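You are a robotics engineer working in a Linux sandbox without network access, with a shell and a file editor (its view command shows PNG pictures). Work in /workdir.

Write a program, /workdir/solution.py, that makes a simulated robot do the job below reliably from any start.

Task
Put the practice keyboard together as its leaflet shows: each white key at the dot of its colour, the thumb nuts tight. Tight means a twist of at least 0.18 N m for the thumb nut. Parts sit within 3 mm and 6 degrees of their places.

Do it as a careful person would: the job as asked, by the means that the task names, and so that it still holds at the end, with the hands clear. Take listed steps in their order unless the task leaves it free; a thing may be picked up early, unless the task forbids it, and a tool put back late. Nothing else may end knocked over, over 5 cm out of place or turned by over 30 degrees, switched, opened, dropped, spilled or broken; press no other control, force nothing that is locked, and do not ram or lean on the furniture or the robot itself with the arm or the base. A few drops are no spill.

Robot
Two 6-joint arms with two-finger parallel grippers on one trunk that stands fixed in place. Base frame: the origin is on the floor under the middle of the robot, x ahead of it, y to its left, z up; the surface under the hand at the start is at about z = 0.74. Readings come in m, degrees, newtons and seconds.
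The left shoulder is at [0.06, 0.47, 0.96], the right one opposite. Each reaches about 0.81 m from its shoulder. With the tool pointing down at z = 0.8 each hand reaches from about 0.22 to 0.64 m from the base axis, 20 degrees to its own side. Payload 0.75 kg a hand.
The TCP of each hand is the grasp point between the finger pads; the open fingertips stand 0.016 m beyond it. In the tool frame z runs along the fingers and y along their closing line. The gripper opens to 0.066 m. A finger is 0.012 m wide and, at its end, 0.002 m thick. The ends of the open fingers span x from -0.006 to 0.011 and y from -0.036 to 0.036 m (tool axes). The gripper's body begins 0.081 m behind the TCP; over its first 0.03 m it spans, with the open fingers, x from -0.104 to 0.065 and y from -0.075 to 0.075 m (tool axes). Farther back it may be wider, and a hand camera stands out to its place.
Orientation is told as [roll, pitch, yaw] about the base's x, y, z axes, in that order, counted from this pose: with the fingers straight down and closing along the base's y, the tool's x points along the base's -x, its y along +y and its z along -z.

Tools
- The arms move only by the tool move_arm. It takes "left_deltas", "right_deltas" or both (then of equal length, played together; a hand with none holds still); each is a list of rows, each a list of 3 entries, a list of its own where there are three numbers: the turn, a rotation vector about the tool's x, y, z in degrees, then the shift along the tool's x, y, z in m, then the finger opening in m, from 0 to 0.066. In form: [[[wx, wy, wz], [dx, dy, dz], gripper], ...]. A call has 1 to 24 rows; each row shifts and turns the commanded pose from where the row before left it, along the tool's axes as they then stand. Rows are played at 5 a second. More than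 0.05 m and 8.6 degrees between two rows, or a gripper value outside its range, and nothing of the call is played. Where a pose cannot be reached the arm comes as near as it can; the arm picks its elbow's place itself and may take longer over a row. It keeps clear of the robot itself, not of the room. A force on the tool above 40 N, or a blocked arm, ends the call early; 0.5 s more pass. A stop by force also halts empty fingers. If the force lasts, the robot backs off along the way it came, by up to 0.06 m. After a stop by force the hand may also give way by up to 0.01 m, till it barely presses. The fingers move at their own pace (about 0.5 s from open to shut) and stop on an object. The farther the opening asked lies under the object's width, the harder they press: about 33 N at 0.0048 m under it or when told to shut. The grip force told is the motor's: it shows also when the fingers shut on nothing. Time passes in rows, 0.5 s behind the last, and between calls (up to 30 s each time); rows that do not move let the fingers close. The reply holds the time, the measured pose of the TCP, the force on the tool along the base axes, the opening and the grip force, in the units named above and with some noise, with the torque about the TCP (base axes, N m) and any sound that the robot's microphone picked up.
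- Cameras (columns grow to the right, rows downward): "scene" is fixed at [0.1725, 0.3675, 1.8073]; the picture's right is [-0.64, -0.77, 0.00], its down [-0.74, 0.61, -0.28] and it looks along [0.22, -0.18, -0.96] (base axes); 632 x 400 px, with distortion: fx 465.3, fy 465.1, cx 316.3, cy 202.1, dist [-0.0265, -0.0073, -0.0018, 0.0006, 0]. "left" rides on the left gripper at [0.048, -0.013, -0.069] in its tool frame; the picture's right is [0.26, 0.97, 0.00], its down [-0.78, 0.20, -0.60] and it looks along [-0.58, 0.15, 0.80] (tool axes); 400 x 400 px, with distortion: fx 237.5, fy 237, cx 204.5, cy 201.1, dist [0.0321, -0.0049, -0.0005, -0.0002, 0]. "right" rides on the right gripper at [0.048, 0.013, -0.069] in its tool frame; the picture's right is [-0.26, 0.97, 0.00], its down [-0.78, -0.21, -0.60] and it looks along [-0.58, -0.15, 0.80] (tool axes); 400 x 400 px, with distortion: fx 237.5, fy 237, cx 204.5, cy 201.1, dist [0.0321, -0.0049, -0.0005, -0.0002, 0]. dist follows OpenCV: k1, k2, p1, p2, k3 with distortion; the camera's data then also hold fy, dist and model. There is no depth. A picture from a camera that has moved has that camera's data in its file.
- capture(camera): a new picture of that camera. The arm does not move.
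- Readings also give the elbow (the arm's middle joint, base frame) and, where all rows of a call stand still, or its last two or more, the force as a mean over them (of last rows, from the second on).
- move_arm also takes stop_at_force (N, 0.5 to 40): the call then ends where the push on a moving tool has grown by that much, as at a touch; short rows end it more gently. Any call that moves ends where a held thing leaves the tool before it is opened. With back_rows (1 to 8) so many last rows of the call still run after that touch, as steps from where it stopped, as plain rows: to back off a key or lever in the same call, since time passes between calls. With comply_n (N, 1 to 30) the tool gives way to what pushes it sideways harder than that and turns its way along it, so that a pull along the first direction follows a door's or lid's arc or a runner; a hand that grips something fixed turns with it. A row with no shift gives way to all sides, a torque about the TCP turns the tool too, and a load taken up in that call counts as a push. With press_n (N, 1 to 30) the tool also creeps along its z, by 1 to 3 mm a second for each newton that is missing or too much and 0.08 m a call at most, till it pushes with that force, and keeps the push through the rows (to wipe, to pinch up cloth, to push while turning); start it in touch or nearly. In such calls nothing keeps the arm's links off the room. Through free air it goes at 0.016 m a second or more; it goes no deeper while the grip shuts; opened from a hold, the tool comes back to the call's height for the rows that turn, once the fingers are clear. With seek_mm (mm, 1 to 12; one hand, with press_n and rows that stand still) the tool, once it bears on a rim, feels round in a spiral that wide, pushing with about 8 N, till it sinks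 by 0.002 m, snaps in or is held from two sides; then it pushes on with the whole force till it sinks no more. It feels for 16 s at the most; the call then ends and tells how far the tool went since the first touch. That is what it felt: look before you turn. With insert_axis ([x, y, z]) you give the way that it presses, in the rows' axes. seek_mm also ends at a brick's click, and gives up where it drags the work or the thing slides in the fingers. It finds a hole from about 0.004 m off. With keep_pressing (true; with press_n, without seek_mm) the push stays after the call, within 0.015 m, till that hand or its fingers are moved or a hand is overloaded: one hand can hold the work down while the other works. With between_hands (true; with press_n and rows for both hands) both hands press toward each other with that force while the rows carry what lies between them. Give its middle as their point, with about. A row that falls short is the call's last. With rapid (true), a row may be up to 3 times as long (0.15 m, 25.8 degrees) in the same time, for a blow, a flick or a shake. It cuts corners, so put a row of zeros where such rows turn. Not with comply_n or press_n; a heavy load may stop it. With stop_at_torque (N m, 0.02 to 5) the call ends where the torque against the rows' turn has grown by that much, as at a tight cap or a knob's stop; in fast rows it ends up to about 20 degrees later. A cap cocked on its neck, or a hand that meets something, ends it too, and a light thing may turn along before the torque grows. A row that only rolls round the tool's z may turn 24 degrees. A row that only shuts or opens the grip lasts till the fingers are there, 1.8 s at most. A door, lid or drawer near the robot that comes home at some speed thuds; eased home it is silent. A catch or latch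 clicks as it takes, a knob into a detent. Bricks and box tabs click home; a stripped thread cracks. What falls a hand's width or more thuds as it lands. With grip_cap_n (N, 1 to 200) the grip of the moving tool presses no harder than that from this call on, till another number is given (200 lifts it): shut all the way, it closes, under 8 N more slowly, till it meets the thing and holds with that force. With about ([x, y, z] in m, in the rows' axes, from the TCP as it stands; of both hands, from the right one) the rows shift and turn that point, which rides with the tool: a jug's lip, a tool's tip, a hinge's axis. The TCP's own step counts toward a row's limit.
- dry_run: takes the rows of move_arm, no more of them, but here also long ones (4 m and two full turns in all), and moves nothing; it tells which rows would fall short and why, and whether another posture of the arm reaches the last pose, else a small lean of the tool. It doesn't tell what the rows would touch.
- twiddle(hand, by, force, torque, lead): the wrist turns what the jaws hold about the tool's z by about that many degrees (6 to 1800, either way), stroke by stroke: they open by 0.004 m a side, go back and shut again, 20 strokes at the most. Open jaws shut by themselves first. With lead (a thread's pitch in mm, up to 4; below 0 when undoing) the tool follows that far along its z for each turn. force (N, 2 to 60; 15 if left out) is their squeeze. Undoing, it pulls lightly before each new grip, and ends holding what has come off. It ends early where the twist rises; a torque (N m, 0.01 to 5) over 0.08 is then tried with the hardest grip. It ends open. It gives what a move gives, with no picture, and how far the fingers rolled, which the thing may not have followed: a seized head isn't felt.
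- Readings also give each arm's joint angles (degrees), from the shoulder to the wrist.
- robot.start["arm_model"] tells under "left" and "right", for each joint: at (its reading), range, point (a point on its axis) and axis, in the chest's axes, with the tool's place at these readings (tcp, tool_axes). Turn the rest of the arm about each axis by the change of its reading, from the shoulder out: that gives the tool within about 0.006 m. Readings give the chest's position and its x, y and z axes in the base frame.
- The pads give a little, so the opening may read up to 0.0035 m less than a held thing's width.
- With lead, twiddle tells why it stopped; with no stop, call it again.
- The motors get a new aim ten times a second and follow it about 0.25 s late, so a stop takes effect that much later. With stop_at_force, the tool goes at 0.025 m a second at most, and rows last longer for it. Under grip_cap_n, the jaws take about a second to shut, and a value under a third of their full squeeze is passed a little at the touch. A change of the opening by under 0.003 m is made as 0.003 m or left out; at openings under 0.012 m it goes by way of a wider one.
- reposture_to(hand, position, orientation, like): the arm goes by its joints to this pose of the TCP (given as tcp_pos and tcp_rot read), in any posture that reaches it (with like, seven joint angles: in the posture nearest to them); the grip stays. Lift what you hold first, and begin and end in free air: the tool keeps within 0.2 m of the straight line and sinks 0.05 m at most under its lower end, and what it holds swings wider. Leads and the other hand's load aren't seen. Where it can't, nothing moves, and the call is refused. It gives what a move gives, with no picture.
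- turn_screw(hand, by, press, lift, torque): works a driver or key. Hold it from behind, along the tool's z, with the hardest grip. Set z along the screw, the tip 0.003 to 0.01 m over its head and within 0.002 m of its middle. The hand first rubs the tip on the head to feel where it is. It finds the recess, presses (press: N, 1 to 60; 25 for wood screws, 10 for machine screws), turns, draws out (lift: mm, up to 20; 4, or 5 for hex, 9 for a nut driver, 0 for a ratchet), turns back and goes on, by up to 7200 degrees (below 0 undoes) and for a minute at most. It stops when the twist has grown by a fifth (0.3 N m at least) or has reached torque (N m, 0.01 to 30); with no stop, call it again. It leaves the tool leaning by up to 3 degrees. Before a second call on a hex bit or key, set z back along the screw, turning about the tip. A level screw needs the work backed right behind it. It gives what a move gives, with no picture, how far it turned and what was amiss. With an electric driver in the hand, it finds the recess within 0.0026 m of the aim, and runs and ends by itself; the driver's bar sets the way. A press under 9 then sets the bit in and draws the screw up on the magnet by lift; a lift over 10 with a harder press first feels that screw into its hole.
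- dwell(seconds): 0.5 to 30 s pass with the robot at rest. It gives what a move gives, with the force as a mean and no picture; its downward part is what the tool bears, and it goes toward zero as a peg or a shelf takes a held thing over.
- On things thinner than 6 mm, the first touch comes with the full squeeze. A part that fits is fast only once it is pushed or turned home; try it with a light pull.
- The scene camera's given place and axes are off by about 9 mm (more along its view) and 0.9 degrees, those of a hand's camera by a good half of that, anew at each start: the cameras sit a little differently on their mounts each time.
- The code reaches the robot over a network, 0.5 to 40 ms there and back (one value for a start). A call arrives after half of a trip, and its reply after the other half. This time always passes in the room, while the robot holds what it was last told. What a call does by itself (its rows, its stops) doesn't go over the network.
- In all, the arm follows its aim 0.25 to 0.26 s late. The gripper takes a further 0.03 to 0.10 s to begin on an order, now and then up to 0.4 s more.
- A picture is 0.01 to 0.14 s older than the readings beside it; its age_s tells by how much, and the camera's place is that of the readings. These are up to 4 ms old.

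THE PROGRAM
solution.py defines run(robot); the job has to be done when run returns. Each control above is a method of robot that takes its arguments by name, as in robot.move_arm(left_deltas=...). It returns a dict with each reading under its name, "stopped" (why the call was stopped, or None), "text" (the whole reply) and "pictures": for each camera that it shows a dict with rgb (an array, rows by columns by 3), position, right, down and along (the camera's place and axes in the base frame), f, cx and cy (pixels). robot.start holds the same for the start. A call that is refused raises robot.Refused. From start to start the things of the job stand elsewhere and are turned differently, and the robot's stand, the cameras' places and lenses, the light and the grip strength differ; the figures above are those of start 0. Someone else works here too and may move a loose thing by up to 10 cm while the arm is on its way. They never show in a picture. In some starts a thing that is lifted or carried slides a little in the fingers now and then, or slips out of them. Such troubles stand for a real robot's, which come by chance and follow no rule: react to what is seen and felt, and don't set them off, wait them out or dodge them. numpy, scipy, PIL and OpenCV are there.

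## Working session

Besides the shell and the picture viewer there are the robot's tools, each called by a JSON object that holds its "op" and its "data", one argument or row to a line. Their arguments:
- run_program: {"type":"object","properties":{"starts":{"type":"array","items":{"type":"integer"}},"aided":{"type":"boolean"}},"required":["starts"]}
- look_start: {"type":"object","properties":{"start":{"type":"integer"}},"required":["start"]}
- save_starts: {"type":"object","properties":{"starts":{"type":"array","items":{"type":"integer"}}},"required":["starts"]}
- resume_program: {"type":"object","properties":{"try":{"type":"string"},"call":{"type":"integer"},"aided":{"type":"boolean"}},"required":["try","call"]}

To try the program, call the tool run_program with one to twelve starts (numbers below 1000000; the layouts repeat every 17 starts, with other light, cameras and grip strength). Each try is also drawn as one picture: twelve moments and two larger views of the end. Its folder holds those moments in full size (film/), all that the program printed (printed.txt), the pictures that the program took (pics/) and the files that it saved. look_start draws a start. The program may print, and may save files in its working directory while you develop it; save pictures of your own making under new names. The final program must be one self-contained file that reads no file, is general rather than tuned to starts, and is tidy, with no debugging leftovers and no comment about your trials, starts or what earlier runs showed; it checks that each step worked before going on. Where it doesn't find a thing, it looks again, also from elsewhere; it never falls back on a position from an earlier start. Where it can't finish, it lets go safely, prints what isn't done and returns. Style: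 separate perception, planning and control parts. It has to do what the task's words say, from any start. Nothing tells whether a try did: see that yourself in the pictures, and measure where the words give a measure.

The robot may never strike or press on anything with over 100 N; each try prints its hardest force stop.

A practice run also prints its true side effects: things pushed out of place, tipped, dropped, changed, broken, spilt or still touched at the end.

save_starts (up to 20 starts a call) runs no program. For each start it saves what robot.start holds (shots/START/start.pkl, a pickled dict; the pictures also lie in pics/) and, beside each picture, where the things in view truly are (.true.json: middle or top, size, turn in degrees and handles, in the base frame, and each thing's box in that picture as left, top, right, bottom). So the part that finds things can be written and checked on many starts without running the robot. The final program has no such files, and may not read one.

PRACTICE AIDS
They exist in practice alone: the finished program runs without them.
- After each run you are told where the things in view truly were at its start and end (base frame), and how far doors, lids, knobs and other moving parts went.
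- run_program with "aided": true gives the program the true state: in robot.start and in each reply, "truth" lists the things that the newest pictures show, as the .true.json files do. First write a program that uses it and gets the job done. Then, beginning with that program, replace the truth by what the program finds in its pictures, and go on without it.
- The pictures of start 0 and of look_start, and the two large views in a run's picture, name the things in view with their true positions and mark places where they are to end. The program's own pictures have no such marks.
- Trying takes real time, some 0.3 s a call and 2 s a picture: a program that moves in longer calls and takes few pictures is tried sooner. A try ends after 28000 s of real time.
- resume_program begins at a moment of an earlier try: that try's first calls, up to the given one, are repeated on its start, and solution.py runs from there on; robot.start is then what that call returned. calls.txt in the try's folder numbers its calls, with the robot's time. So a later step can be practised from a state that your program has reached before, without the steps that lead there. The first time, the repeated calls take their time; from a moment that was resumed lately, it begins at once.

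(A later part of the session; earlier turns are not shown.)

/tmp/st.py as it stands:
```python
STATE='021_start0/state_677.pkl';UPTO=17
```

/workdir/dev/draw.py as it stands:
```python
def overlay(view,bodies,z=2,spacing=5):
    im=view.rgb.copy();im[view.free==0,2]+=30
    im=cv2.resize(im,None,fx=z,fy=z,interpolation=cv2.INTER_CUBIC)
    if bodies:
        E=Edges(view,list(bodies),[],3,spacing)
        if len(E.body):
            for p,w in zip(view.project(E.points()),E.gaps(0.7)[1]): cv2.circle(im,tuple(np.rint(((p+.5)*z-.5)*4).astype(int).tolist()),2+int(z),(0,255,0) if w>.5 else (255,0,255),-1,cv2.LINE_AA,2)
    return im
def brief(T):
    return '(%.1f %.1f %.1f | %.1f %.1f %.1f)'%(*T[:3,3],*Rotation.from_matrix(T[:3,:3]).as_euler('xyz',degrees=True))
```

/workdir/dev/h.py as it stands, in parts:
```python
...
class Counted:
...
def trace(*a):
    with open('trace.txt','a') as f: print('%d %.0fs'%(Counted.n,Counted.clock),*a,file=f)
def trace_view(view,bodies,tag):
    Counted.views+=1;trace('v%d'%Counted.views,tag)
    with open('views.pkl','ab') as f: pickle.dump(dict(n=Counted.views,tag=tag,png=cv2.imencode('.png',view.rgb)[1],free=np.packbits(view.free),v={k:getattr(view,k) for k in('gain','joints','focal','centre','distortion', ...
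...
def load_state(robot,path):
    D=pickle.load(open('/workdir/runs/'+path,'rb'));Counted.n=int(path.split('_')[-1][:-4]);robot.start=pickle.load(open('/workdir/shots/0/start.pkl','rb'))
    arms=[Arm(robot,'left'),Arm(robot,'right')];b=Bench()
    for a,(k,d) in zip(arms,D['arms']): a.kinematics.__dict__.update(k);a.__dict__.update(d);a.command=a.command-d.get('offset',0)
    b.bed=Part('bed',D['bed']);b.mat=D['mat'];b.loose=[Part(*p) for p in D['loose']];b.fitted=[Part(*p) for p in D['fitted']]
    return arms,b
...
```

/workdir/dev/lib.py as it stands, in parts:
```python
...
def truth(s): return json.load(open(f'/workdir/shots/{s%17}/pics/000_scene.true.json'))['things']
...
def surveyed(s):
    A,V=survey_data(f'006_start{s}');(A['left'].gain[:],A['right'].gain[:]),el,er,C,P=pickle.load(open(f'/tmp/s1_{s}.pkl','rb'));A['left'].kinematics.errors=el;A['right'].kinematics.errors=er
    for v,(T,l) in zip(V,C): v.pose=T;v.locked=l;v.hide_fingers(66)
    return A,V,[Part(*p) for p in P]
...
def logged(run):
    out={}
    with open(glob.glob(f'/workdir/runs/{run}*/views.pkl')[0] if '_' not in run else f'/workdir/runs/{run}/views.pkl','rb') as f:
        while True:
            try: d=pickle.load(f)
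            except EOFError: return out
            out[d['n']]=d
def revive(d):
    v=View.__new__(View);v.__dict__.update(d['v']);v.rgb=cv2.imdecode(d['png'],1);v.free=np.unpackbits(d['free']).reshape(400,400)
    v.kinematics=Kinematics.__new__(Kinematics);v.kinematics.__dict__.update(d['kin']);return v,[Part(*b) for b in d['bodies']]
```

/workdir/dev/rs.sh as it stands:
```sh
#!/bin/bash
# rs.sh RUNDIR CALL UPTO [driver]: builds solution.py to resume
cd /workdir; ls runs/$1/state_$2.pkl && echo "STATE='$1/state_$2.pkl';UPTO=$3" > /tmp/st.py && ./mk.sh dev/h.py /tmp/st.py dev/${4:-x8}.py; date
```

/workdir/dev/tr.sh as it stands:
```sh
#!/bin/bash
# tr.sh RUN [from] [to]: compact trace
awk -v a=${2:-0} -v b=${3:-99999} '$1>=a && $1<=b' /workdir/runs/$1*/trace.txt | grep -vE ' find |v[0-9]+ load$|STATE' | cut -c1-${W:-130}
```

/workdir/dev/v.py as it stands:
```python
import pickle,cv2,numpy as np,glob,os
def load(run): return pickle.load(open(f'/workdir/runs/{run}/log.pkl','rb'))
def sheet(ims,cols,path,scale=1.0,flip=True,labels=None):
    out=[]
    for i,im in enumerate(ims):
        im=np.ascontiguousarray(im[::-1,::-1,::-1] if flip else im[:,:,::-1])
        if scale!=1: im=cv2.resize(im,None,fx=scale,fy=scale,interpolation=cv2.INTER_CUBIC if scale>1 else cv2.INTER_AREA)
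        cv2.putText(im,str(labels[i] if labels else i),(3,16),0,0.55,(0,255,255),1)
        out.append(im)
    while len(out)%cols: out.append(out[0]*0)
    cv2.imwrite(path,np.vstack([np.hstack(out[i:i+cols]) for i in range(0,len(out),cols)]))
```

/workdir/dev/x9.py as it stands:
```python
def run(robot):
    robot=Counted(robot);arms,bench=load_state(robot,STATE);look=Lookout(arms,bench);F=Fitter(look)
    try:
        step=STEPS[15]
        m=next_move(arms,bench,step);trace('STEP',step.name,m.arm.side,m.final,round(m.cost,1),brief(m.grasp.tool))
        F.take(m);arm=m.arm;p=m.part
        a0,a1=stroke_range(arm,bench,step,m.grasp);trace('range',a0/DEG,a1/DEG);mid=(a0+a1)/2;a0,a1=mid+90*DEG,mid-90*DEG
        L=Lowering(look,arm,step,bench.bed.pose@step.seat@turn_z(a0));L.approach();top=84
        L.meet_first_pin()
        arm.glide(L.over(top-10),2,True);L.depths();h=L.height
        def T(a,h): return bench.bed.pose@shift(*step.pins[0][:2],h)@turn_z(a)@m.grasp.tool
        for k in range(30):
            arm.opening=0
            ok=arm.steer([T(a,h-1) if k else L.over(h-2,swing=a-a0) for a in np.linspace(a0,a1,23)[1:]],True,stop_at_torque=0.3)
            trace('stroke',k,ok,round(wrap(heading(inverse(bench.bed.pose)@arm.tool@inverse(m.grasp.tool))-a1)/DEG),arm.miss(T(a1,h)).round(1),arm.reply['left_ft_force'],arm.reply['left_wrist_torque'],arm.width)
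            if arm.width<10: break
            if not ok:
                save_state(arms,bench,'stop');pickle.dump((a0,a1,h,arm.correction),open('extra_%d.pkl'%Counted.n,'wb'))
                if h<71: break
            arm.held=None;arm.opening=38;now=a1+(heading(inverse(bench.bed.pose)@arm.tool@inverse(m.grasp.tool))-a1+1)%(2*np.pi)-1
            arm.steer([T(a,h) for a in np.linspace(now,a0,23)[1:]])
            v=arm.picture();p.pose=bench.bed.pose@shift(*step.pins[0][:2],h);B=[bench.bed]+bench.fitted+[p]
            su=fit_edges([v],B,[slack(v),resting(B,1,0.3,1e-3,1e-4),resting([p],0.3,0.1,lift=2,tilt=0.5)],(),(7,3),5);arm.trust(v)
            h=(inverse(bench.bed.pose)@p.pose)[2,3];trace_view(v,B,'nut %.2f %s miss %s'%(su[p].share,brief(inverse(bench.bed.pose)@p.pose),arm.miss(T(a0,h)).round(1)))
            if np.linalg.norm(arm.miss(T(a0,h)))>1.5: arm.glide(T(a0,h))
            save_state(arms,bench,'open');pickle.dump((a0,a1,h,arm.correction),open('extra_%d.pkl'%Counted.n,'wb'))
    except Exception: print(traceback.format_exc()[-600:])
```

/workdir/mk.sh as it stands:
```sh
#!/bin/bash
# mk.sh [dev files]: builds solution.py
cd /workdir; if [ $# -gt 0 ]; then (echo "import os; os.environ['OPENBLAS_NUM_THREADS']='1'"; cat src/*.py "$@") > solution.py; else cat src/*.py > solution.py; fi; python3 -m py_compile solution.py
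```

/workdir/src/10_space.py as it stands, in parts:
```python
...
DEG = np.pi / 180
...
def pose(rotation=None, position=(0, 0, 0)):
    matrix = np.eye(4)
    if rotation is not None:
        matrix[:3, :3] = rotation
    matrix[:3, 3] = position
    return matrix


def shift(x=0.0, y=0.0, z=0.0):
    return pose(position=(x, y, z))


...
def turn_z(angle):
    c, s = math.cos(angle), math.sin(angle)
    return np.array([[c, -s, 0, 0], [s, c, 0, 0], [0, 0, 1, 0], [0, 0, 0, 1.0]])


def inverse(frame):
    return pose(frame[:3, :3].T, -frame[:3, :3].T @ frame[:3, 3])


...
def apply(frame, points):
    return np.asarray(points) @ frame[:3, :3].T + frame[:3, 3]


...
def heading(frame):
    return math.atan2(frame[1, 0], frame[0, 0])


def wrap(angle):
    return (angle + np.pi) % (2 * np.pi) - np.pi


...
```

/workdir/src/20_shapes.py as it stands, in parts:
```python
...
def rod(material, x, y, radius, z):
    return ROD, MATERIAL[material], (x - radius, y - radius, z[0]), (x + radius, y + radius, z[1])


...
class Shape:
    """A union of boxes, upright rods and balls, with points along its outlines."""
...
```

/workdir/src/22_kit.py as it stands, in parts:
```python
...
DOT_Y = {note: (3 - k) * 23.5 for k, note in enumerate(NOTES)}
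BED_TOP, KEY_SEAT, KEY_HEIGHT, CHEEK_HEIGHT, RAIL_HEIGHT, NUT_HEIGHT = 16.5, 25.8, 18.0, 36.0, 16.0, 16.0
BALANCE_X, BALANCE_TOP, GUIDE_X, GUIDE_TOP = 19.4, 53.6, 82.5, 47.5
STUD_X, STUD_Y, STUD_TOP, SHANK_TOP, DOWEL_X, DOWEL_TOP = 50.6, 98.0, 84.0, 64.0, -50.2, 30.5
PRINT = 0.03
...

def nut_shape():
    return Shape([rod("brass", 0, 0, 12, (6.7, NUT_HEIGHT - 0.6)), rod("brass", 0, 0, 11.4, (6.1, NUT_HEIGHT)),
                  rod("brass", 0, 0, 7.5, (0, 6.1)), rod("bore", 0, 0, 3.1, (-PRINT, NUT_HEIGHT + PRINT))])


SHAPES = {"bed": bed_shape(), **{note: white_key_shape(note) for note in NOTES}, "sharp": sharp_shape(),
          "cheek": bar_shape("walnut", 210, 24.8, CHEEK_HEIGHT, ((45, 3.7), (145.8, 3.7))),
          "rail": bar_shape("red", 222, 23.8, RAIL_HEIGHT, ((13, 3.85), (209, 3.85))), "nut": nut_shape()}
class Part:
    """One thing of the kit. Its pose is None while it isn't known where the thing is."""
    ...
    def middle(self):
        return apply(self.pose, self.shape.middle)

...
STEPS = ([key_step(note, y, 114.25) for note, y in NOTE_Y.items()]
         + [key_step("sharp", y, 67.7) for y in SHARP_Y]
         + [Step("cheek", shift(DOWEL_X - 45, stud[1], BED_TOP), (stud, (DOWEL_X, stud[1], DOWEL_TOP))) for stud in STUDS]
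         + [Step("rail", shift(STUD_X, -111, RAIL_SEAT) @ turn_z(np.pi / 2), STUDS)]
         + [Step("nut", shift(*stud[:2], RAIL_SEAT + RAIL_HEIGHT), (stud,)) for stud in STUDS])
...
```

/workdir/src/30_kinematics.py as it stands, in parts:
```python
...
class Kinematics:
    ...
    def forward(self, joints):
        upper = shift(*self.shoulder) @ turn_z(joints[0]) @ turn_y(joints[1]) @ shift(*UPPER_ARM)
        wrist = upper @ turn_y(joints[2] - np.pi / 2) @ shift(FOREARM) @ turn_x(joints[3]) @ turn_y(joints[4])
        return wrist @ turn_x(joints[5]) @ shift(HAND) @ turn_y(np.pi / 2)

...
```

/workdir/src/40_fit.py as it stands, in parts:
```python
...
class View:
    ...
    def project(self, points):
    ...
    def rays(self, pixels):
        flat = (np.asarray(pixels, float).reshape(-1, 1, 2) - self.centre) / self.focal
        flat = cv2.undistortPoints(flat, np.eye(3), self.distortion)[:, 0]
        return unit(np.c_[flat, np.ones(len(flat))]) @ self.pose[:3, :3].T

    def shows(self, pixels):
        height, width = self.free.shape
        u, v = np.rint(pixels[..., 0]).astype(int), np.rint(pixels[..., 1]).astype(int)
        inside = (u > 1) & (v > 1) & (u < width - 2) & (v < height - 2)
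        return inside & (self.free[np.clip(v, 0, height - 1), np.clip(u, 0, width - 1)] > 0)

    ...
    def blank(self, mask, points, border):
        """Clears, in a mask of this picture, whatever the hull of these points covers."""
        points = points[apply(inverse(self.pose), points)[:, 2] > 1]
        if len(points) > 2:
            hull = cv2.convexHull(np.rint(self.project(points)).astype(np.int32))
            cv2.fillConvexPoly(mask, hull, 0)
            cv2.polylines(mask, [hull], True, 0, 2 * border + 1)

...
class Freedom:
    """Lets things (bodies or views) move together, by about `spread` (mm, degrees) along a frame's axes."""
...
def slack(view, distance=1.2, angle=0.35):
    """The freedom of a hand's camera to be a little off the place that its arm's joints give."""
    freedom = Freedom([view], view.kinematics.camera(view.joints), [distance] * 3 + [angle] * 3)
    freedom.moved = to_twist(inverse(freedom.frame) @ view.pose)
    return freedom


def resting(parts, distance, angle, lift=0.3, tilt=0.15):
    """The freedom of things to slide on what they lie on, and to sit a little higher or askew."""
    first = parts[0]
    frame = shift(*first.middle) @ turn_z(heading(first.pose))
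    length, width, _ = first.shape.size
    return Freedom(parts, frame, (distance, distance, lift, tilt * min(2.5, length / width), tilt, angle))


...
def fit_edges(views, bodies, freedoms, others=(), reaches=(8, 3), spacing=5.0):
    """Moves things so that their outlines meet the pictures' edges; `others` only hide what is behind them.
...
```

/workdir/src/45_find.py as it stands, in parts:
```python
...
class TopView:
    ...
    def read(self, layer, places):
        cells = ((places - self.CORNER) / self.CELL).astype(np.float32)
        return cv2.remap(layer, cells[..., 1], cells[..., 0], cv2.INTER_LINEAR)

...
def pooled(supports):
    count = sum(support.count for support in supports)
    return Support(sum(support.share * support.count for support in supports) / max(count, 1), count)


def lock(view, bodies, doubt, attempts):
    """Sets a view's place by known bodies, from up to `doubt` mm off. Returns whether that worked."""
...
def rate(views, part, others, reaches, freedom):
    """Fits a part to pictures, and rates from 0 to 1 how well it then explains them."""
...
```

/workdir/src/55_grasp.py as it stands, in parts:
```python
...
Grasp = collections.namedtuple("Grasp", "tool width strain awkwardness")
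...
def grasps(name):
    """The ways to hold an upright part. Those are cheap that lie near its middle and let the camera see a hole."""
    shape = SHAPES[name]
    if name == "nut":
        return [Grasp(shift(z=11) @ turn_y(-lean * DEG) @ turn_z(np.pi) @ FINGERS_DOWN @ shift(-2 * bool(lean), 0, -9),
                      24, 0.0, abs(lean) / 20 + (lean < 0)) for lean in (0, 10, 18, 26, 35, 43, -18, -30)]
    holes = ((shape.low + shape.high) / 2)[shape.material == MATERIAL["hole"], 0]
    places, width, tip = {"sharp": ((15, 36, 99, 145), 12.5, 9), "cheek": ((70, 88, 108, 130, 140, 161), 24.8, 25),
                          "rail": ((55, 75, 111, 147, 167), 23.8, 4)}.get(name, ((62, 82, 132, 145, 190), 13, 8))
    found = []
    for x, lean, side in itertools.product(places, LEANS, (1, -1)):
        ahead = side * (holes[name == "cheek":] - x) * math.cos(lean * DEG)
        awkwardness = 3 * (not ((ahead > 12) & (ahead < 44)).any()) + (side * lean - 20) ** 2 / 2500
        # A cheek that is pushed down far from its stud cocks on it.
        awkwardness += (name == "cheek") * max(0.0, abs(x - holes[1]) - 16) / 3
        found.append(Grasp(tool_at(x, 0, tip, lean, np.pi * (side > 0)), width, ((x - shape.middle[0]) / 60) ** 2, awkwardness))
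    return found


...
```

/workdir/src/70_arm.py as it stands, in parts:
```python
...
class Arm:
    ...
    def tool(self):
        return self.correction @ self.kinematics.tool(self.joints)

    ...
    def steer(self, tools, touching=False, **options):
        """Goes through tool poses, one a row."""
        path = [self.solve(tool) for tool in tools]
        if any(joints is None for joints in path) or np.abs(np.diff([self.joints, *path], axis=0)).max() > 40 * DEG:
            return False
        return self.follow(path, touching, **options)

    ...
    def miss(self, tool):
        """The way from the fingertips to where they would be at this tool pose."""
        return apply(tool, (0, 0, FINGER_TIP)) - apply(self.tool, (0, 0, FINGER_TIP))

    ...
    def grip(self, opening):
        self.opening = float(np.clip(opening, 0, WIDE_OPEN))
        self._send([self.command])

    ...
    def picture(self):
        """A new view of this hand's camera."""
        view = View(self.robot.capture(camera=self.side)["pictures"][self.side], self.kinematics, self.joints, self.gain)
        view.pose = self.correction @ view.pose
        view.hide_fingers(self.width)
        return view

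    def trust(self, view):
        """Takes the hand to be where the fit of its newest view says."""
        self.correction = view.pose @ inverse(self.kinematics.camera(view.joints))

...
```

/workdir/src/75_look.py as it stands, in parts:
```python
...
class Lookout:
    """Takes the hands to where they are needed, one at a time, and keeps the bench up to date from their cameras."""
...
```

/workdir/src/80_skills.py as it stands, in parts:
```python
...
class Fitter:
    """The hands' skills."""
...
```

View /workdir/pics/a.png

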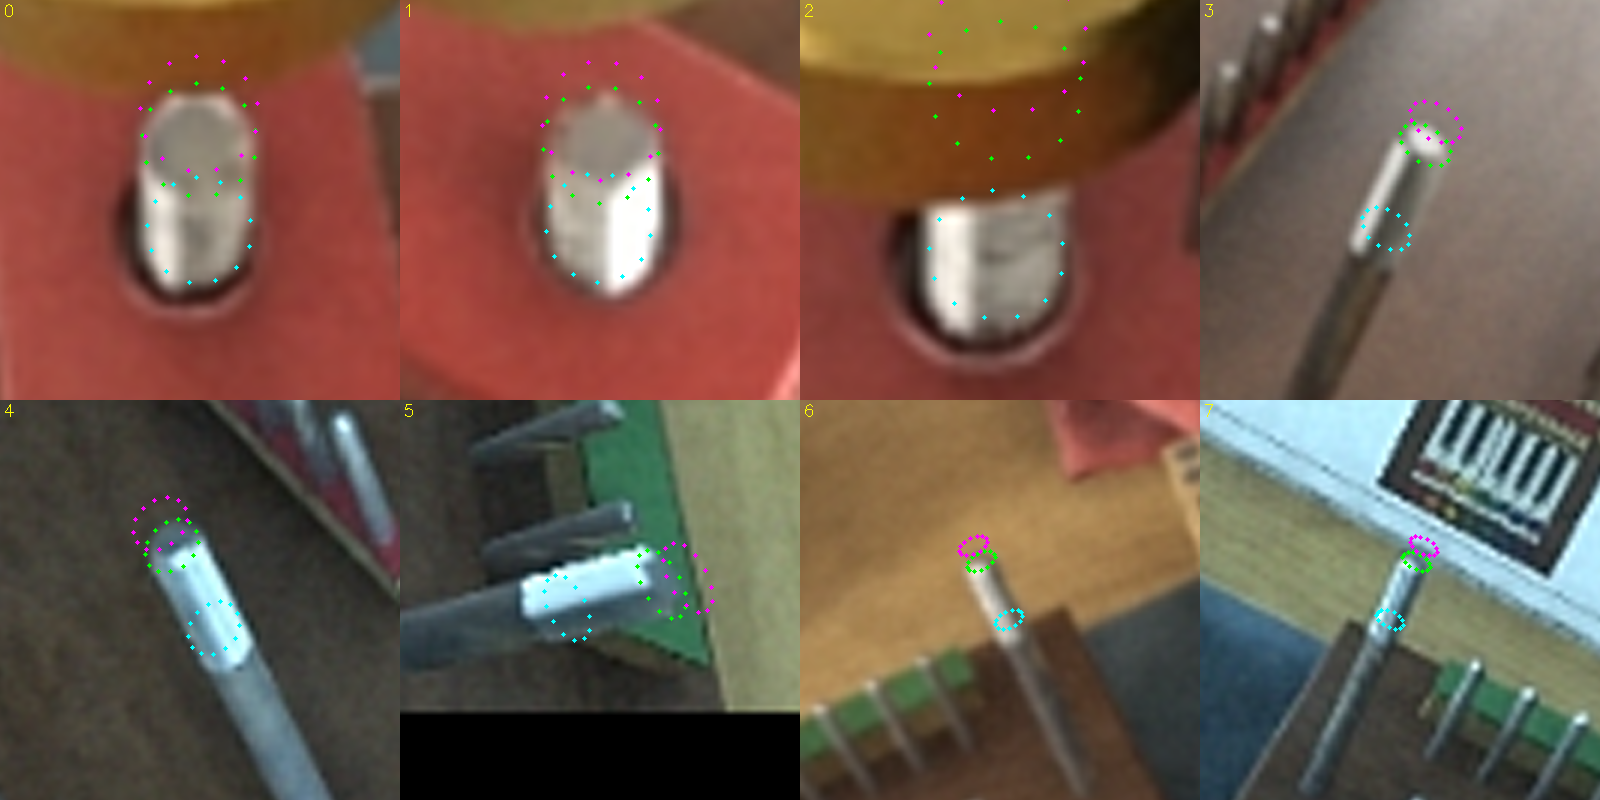

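```bash
cd /workdir/dev; cat > t6.py <<'EOF'
from lib import *
print([(t['name'],t['size']) for t in truth(0) if t['name'][:2] in('ch','ke','do','sh')][::2])
def mk(R,H=16):
    k=R/12.2;SHAPES['nut']=Shape([rod("brass",0,0,R,(H-9.4*k,H-.6)),rod("brass",0,0,R-.6,(H-10*k,H)),rod("brass",0,0,7.5,(0,H-10*k)),rod("bore",0,0,3.15*k,(-PRINT,H+PRINT))])
L=logged('022')
for n,px in [(15,(197,164)),(16,(179,148)),(17,(196,141)),(18,(158,149)),(19,(170,147)),(20,(213,122))]:
    v,b=revive(L[n]);q=[q for q in b if q.name=='nut' and q.pose[2,3]>780][0];c=v.project(q.middle)-(np.array(px)-200)/4
    B=[x for x in b if x.name!='nut'];v.blank(v.free,apply(q.pose,q.shape.corners),5);ok=lock(v,B,5,6)
    f=Freedom([v],v.pose,(3,3,3,1,1,1));s=pooled(fit_edges([v],B,[f]+[resting([o],.7,.4,.3,.4) for o in B[1:]],(),(5,3,3)).values())
    ray=v.rays([c])[0];o=v.pose[:3,3];out=[]
    for R in(12,12.5,13):
        mk(R);p=Part('nut',shift(*(o+ray*(749+91-o[2])/ray[2]))@shift(z=-16));fit_edges([v],[p],[resting([p],5,1,5,.01)],(),(8,5,3));out.append(apply(inverse(B[0].pose)@p.pose,(0,0,16)).round(1))
    print(n,ok,round(s.share,2),'cam',apply(inverse(B[0].pose),o).round(),*out)
for s in (0,1,2,4,7,11):
    A,V,P=surveyed(s);bed=P[0]
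    for q in P:
        if q.name=='nut':
            vs=[v for v in V if v.shows(v.project(q.middle[None]))[0] and np.linalg.norm(v.pose[:3,3]-q.middle)<330];out=[]
            for R in(12,12.5,13):
                mk(R);p=Part('nut',shift(*q.middle[:2],bed.pose[2,3]));r=rate(vs,p,[x for x in P if x is not q],(5,3,3),resting([p],5,1,9,0.01));out.append(16+p.pose[2,3]-bed.pose[2,3])
            print(s,len(vs),np.array(out))
EOF
python3 t6.py
```

```text
[('key bed', [0.224, 0.244, 0.085]), ('sharp key', [0.012, 0.164, 0.029]), ('sharp key', [0.012, 0.164, 0.029]), ('sharp key', [0.012, 0.164, 0.029]), ('cheek block', [0.025, 0.21, 0.036])]
15 True 0.85 cam [ 46. 133. 155.] [51.3 99.1 90.8] [51.3 99.1 90.8] [51.3 99.1 90.8]
16 True 0.75 cam [ 93. 104. 154.] [52.3 97.8 90.8] [52.3 97.8 90.8] [52.3 97.8 90.8]
17 True 0.82 cam [ 85. 123. 154.] [52.5 98.8 90.8] [52.5 98.8 90.8] [52.5 98.8 90.8]
18 True 0.76 cam [ 93.  85. 155.] [51.6 97.1 90.8] [51.6 97.1 90.8] [51.6 97.1 90.8]
19 False 0.47 cam [ 89.  91. 153.] [50.7 94.7 90.8] [50.7 94.7 90.8] [50.7 94.7 90.8]
20 True 0.8 cam [ 66. 135. 137.] [ 52.1 100.6  90.8] [ 52.1 100.6  90.8] [ 52.1 100.6  90.8]
0 2 [20.3  16.99 12.9 ]
0 4 [16.42 15.45 14.3 ]
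1 2 [20.16 18.17 14.54]
1 10 [15.96 15.38 13.98]
2 3 [17.39 16.77 14.79]
2 5 [16.08 15.4  14.11]
4 2 [16.82 15.24 13.2 ]
4 2 [18.99 17.34 15.28]
7 3 [16.19 15.18 14.2 ]
7 3 [17.26 15.62 13.3 ]
11 2 [20.26 17.5  13.73]
11 4 [16.06 14.55 13.35]
```

```bash
cd /workdir; python3 - <<'EOF'
s=open('src/22_kit.py').read()
old=s[s.index('def nut_shape'):s.index('SHAPES = ')]
new='''def nut_shape():
    return Shape([rod("brass", 0, 0, 13, (4.1, NUT_HEIGHT - 0.7)), rod("brass", 0, 0, 12.3, (3.4, NUT_HEIGHT)),
                  rod("brass", 0, 0, 8, (0, 3.4)), rod("bore", 0, 0, 3.35, (-PRINT, NUT_HEIGHT + PRINT))])


'''
s=s.replace(old,new).replace('36.0, 16.0, 16.0','36.0, 16.0, 14.0').replace('98.0, 84.0, 64.0','98.0, 84.6, 64.0')
open('src/22_kit.py','w').write(s)
s=open('src/55_grasp.py').read()
s=s.replace('Grasp(shift(z=11) @','Grasp(shift(z=9.5) @').replace("24, 0.0, abs(lean)","26, 0.0, abs(lean)")
open('src/55_grasp.py','w').write(s)
EOF
sed -i 's/arm.opening=38/arm.opening=40/; s/L.over(top-10)/L.over(top-12)/' dev/x9.py
dev/rs.sh 021_start0 677 17 x9
```

```text
runs/021_start0/state_677.pkl
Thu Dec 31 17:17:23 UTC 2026
```

{"op": "resume_program", "data": {
  "try": "021_start0",
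  "call": 677
}}

```text
start 0: the program ran to its end; ended at 1159 s after 61 calls; force stops 0; side effects: octave nut0 is still touched; picture: runs/025_start0/film.png
truly, at the start (base frame, m): key bed middle [0.427, 0.189, 0.791], turned -90.0 degrees; do key middle [0.436, 0.516, 0.758], turned -90.0 degrees; re key middle [0.436, 0.387, 0.758], turned -90.0 degrees; mi key middle [0.435, 0.602, 0.758], turned -90.0 degrees; fa key middle [0.436, 0.344, 0.758], turned -90.0 degrees; sol key middle [0.436, 0.473, 0.758], turned -90.0 degrees; la key middle [0.436, 0.559, 0.758], turned -90.0 degrees; si key middle [0.436, 0.43, 0.758], turned -90.0 degrees; sharp key middle [0.451, 0.037, 0.763], turned -90.0 degrees; sharp key middle [0.451, -0.002, 0.763], turned -90.0 degrees; sharp key middle [0.451, -0.041, 0.763], turned -90.0 degrees; sharp key middle [0.522, -0.08, 0.763], turned -81.0 degrees; sharp key middle [0.451, -0.119, 0.763], turned -90.0 degrees; cheek block middle [0.438, -0.167, 0.767], turned -90.0 degrees; cheek block middle [0.317, -0.216, 0.767], turned -90.0 degrees; key stop rail middle [0.237, 0.36, 0.757], turned 86.0 degrees
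truly, at the end (base frame, m): key bed middle [0.436, 0.193, 0.791], turned -94.0 degrees; do key middle [0.453, 0.263, 0.785], turned -95.0 degrees; re key middle [0.449, 0.239, 0.785], turned -95.0 degrees; mi key middle [0.447, 0.216, 0.785], turned -94.0 degrees; fa key middle [0.445, 0.192, 0.785], turned -94.0 degrees; sol key middle [0.444, 0.169, 0.785], turned -94.0 degrees; la key middle [0.442, 0.145, 0.785], turned -94.0 degrees; si key middle [0.441, 0.122, 0.785], turned -94.0 degrees; sharp key middle [0.473, 0.251, 0.79], turned -95.0 degrees; sharp key middle [0.471, 0.223, 0.79], turned -94.0 degrees; sharp key middle [0.468, 0.182, 0.79], turned -94.0 degrees; sharp key middle [0.465, 0.129, 0.79], turned -94.0 degrees; sharp key middle [0.466, 0.155, 0.79], turned -94.0 degrees; cheek block middle [0.439, 0.095, 0.784], turned -94.0 degrees; cheek block middle [0.453, 0.29, 0.784], turned -94.0 degrees; key stop rail middle [0.485, 0.189, 0.81], turned 86.0 degrees
```

```bash
cd /workdir; W=150 dev/tr.sh 025 | grep -v load | head -90
```

```text
677 0s STEP nut left True 1.0 (0.0 0.0 18.5 | 180.0 0.0 -0.0)
679 984s v1 part nut 0.85 [ 0.7  1.9 -2.6]
684 991s gripped 24.1 [-0.4  0.7  0.7] 32.9
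686 993s range 680.0 352.0
691 1001s   holes [[-1.6, -1.0, 4.3]] [-0.6, 1.1, 2.9]
693 1003s     step [-0.  -0.2  1. ] [9.9, -3.7, -2.7]
694 1004s     step [-0.5  0.3 -0. ] [-0.2, 0.4, 6.7]
695 1004s     step [-0.5  0.2 -1.5] [-7.7, 2.6, 4.5]
697 1006s   holes [[0.2, -0.1, -4.1]] [0.5, -0.6, 2.7]
699 1008s   holes [[-0.0, 0.4, -10.4]] [-3.1, 2.8, 10.9]
700 1013s stroke 0 True 1 [ 0.2 -0.4  0.1] [8.7, -3.0, -4.7] [-0.03, 0.31, 0.09] 24.1
702 1019s v11 nut 0.87 (50.8 98.2 74.2 | 0.0 0.1 0.0) miss [-0.5  1.  -0.3]
703 1026s stroke 1 True 1 [-0.8 -1.7  0.3] [1.3, 1.5, 0.2] [0.06, 0.2, 0.05] 24.1
705 1032s v12 nut 0.86 (50.9 98.2 73.7 | 0.1 0.0 -0.0) miss [-0.2  0.5 -1.2]
706 1040s stroke 2 True 1 [-0.5 -1.4 -1. ] [-0.6, 1.4, -0.2] [-0.08, 0.06, 0.04] 24.1
708 1046s v13 nut 0.86 (50.9 98.2 73.3 | 0.1 0.1 -0.0) miss [ 0.  -0.1 -1.4]
709 1052s stroke 3 True 1 [-0.3 -0.6 -0.9] [-2.6, 1.8, 0.7] [-0.04, 0.03, 0.02] 24.1
711 1057s v14 nut 0.85 (50.9 98.2 72.7 | 0.1 0.0 0.0) miss [ 0.1 -0.  -1.4]
712 1063s stroke 4 True 1 [-0.2 -1.  -0.8] [-0.5, 1.3, -0.4] [0.01, 0.23, 0.04] 24.1
714 1068s v15 nut 0.86 (50.9 98.2 72.2 | 0.1 0.0 0.0) miss [ 0.1 -0.1 -0.6]
715 1075s stroke 5 True 1 [-0.2 -0.7 -0.2] [-3.2, 0.4, 1.4] [-0.03, -0.15, 0.06] 24.1
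717 1080s v16 nut 0.85 (50.9 98.2 71.7 | 0.1 -0.0 -0.0) miss [-0.4 -0.2 -0.8]
718 1086s stroke 6 True 1 [-0.1 -0.9 -0.4] [-3.6, 0.8, 0.2] [-0.06, -0.27, 0.02] 24.1
720 1092s v17 nut 0.85 (51.0 98.2 71.1 | 0.1 0.0 0.0) miss [0.4 0.  0.2]
722 1100s stroke 7 True 1 [-0.5 -1.5  0.7] [4.5, -0.8, 0.1] [0.19, 0.16, 0.03] 24.1
724 1106s v18 nut 0.85 (50.9 98.3 70.7 | 0.1 0.0 -0.0) miss [-0.2  0.3 -0.5]
725 1112s stroke 8 True 0 [-0.5 -1.1  0. ] [3.2, 0.0, 0.6] [0.21, 0.18, -0.01] 24.1
727 1118s v19 nut 0.84 (50.9 98.1 70.2 | 0.1 0.0 0.0) miss [ 0.5 -0.5 -0.8]
729 1124s stroke 9 True 1 [-0.2 -1.3 -0.3] [1.4, -1.0, 3.2] [0.23, 0.25, -0.01] 24.1
731 1130s v20 nut 0.86 (51.0 98.1 69.6 | 0.1 0.0 -0.0) miss [-0.5  0.5 -0.1]
732 1137s stroke 10 True 1 [-0.7 -1.   0.1] [-1.7, 1.9, 0.3] [-0.08, 0.05, 0.09] 24.1
734 1142s v21 nut 0.86 (51.0 98.1 69.1 | 0.0 0.0 0.0) miss [-0.1  0.4 -1. ]
735 1150s stroke 11 True 1 [-0.6 -1.2 -0.6] [-3.1, 0.8, -0.3] [0.06, 0.08, 0.15] 24.1
737 1155s v22 nut 0.86 (51.0 98.0 68.6 | 0.0 0.1 -0.0) miss [ 0.  -0.8 -0.3]
738 1159s   ! move_arm stopped in row 14 (left hand): the held thing left the tool; the commanded pose is now the measured one stopped in row 14 (left
738 1159s stroke 12 False 90 [ 3.7 -1.   0.6] [-2.4, 1.0, 0.0] [-0.06, -0.04, -0.04] 0.0
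```

```bash
cd /workdir
cat > dev/x10.py <<'EOF'
def run(robot):
    robot=Counted(robot);arms,bench=load_state(robot,STATE);look=Lookout(arms,bench);F=Fitter(look);arm=arms[0]
    a0,a1,h,arm.correction=pickle.load(open('/workdir/runs/'+STATE.replace('state','extra'),'rb'));step=STEPS[15];g=grasps('nut')[0];p=Part('nut');arm.last_opening=arm.opening
    try:
        def T(a,h): return bench.bed.pose@shift(*step.pins[0][:2],h)@turn_z(a)@g.tool
        def ang(): return wrap(heading(inverse(bench.bed.pose)@arm.tool@inverse(g.tool))-a0)
        def go(a,tag):
            arm.steer([T(a,h)],True);tq=np.array(arm.reply['left_wrist_torque'])@arm.kinematics.forward(arm.joints)[:3,2]
            trace(tag,round((a-a0)/DEG,1),round(ang()/DEG,1),round(tq,2),arm.miss(T(a,h)).round(1),arm.reply['left_ft_force'],round(arm.width,1));return tq
        def see():
            arm.grip(40);v=arm.picture();p.pose=bench.bed.pose@shift(*step.pins[0][:2],h);B=[bench.bed]+bench.fitted+[p]
            su=fit_edges([v],B,[slack(v),resting(B,3,1,1e-3,1e-4),resting([p],0.3,0.1,lift=2,tilt=0.5)],(),(12,7,3),5);arm.trust(v)
            trace_view(v,B,'nut %.2f %s bed %s'%(su[p].share,brief(inverse(bench.bed.pose)@p.pose),brief(bench.bed.pose)))
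        see();arm.grip(0);a=a0
        for k in range(40):
            a-=4*DEG
            if abs(go(a,'t'))>0.42: break
        a=a0+ang();go(a,'relax');see();arm.grip(0)
        for k in range(9): a+=1.5*DEG;go(a,'undo')
        for k in range(30):
            a-=3*DEG
            if abs(go(a,'t'))>0.7: break
        see()
    except Exception: print(traceback.format_exc()[-600:])
EOF
dev/rs.sh 025_start0 737 17 x10
```

```text
runs/025_start0/state_737.pkl
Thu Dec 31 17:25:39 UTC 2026
```

{"op": "resume_program", "data": {
  "try": "025_start0",
  "call": 737
}}

```text
start 0: the program ran to its end; ended at 1196 s after 54 calls; force stops 0; side effects: none; picture: runs/026_start0/film.png
truly, at the start (base frame, m): key bed middle [0.427, 0.189, 0.791], turned -90.0 degrees; do key middle [0.436, 0.516, 0.758], turned -90.0 degrees; re key middle [0.436, 0.387, 0.758], turned -90.0 degrees; mi key middle [0.435, 0.602, 0.758], turned -90.0 degrees; fa key middle [0.436, 0.344, 0.758], turned -90.0 degrees; sol key middle [0.436, 0.473, 0.758], turned -90.0 degrees; la key middle [0.436, 0.559, 0.758], turned -90.0 degrees; si key middle [0.436, 0.43, 0.758], turned -90.0 degrees; sharp key middle [0.451, 0.037, 0.763], turned -90.0 degrees; sharp key middle [0.451, -0.002, 0.763], turned -90.0 degrees; sharp key middle [0.451, -0.041, 0.763], turned -90.0 degrees; sharp key middle [0.522, -0.08, 0.763], turned -81.0 degrees; sharp key middle [0.451, -0.119, 0.763], turned -90.0 degrees; cheek block middle [0.438, -0.167, 0.767], turned -90.0 degrees; cheek block middle [0.317, -0.216, 0.767], turned -90.0 degrees; key stop rail middle [0.237, 0.36, 0.757], turned 86.0 degrees
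truly, at the end (base frame, m): key bed middle [0.441, 0.199, 0.791], turned -97.0 degrees; do key middle [0.458, 0.268, 0.785], turned -97.0 degrees; re key middle [0.456, 0.245, 0.785], turned -96.0 degrees; mi key middle [0.453, 0.221, 0.785], turned -96.0 degrees; fa key middle [0.45, 0.198, 0.785], turned -96.0 degrees; sol key middle [0.448, 0.174, 0.785], turned -96.0 degrees; la key middle [0.445, 0.151, 0.785], turned -96.0 degrees; si key middle [0.442, 0.128, 0.785], turned -96.0 degrees; sharp key middle [0.48, 0.256, 0.79], turned -96.0 degrees; sharp key middle [0.476, 0.228, 0.79], turned -96.0 degrees; sharp key middle [0.472, 0.187, 0.79], turned -96.0 degrees; sharp key middle [0.467, 0.134, 0.79], turned -97.0 degrees; sharp key middle [0.47, 0.16, 0.79], turned -96.0 degrees; cheek block middle [0.44, 0.101, 0.784], turned -96.0 degrees; cheek block middle [0.461, 0.295, 0.784], turned -97.0 degrees; key stop rail middle [0.49, 0.194, 0.81], turned 84.0 degrees
```

```bash
cd /workdir; W=150 dev/tr.sh 026 | cut -d' ' -f3- | head -90
```

```text
v1 nut 0.86 (51.0 98.0 68.7 | 0.1 0.1 -0.0) bed (423.3 191.3 749.2 | -0.0 -0.0 -1.0)
t -4.0 -2.6 -0.23 [-0.2 -0.6 -0.6] [-1.9, 1.8, 7.5] 24.1
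t -8.0 -6.7 -0.22 [-0.3 -0.5 -0.6] [-8.7, 3.6, 4.8] 24.1
t -12.0 -10.4 -0.28 [-0.3 -0.5 -0.6] [-8.2, 4.6, 5.2] 24.1
t -16.0 -14.0 -0.34 [-0.3 -0.5 -0.5] [4.3, -2.5, 9.6] 24.4
t -20.0 -17.8 -0.4 [-0.2 -0.2 -0.4] [-3.2, 2.6, 9.8] 24.4
t -24.0 -21.8 -0.42 [ 0.5  0.4 -0.5] [-5.0, 1.7, 7.7] 24.6
relax -21.8 -21.9 0.1 [ 0.5  0.4 -0.5] [-8.5, 2.5, 7.6] 24.6
v2 nut 0.85 (50.9 98.0 68.9 | 0.1 0.1 -0.0) bed (422.8 191.8 749.2 | -0.0 -0.0 -1.1)
undo -20.3 -20.1 0.09 [0.2 0.2 2.2] [10.6, -4.6, -8.3] 24.4
undo -18.8 -18.9 0.03 [0.3 0.3 2.3] [11.8, -5.1, -6.4] 24.4
undo -17.3 -17.4 0.1 [0.5 0.6 2.2] [5.8, -3.3, -11.9] 24.4
undo -15.8 -16.2 0.13 [0.5 0.6 2.1] [4.0, -2.3, -11.6] 24.1
undo -14.3 -14.6 0.16 [0.5 0.6 1.9] [4.8, -2.1, -11.4] 24.1
undo -12.8 -13.5 0.19 [0.5 0.6 1.9] [4.1, -3.1, -11.4] 24.1
undo -11.3 -12.0 0.24 [0.5 0.6 1.8] [4.6, -3.2, -10.9] 24.1
undo -9.8 -10.7 0.25 [0.5 0.6 1.7] [5.8, -3.2, -10.1] 24.1
undo -8.3 -9.3 0.35 [0.5 0.6 1.6] [2.2, -1.9, -10.6] 24.1
t -11.3 -10.2 -0.16 [0.5 0.6 1.5] [1.7, -1.9, -11.1] 24.1
t -14.3 -12.9 -0.21 [0.3 0.7 1.3] [1.5, -1.5, -10.6] 24.1
t -17.3 -15.7 -0.31 [0.2 0.6 1.1] [2.9, -1.9, -10.4] 24.4
t -20.3 -18.0 -0.45 [0.2 0.7 0.9] [7.5, -4.6, -7.4] 24.4
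t -23.3 -21.4 -0.35 [0.8 1.  0.8] [4.0, -2.6, -10.0] 24.6
t -26.3 -24.7 -0.36 [1.3 1.3 0.7] [-2.7, -0.4, -11.5] 24.6
t -29.3 -27.8 -0.25 [1.4 1.5 0.7] [1.3, -3.1, -8.3] 24.6
t -32.3 -31.2 -0.24 [1.7 1.6 0.7] [-1.2, -1.3, -7.5] 24.4
t -35.3 -34.2 -0.18 [2.  1.4 0.5] [-3.3, -1.2, -4.2] 23.9
t -38.3 -37.2 -0.25 [2.  1.6 0.5] [1.9, -2.1, -3.5] 23.7
t -41.3 -39.4 -0.35 [2.1 1.6 0.5] [-6.8, 0.9, -4.5] 23.7
t -44.3 -42.6 -0.29 [2.4 1.7 0.5] [-9.6, 2.2, -1.4] 23.7
t -47.3 -46.1 -0.27 [2.8 1.7 0.8] [-7.0, 2.1, -1.2] 23.3
t -50.3 -49.1 -0.15 [3.2 1.5 0.8] [-11.1, 2.6, -3.9] 22.9
t -53.3 -53.1 -0.0 [3.5 1.  0.8] [-8.6, 1.8, -3.0] 22.3
t -56.3 -55.5 -0.13 [3.1 0.5 0.9] [-2.8, 0.4, 0.2] 21.8
t -59.3 -58.5 -0.2 [2.4 0.3 0.7] [1.2, -1.3, -2.0] 21.4
t -62.3 -61.3 -0.15 [ 2.4 -0.1  0.7] [-6.2, 2.7, 1.3] 21.0
t -65.3 -63.9 -0.26 [ 2.5 -0.4  0.7] [-9.6, 3.8, 4.3] 20.8
t -68.3 -66.7 -0.27 [ 2.9 -1.   0.8] [-10.1, 3.9, 9.0] 20.4
  ! move_arm stopped in row 1 (left hand): the held thing left the tool; the commanded pose is now the measured one stopped in row 1 (left h
t -71.3 -70.9 -0.03 [2.6 0.5 0.8] [-3.4, 1.6, -0.4] 0.0
t -74.3 -73.9 -0.08 [2.5 0.4 0.7] [-5.3, 1.3, -0.7] 0.0
t -77.3 -76.9 -0.08 [2.4 0.1 0.8] [-12.4, 3.2, 0.7] 0.0
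t -80.3 -80.0 -0.03 [ 2.3 -0.   0.8] [-9.1, 1.0, 2.2] 0.0
t -83.3 -82.9 -0.06 [ 2.3 -0.4  0.7] [-8.3, 2.2, -2.7] 0.0
t -86.3 -85.9 -0.06 [ 2.3 -0.7  0.5] [-9.3, 2.5, -2.3] 0.0
t -89.3 -88.7 -0.1 [ 2.2 -0.8  0.5] [-8.1, 3.6, 0.8] 0.0
t -92.3 -91.6 -0.1 [ 2.3 -1.   0.3] [-2.9, 0.9, -0.7] 0.0
t -95.3 -94.4 -0.1 [ 2.2 -1.1  0.3] [-6.4, 3.2, 1.5] 0.0
t -98.3 -97.7 -0.11 [ 2.3 -1.4  0.4] [-12.2, 4.6, 5.1] 0.0
v3 nut 0.18 (50.5 98.1 67.7 | -0.0 -0.0 0.0) bed (422.2 193.5 749.2 | -0.0 -0.0 -1.2)
```

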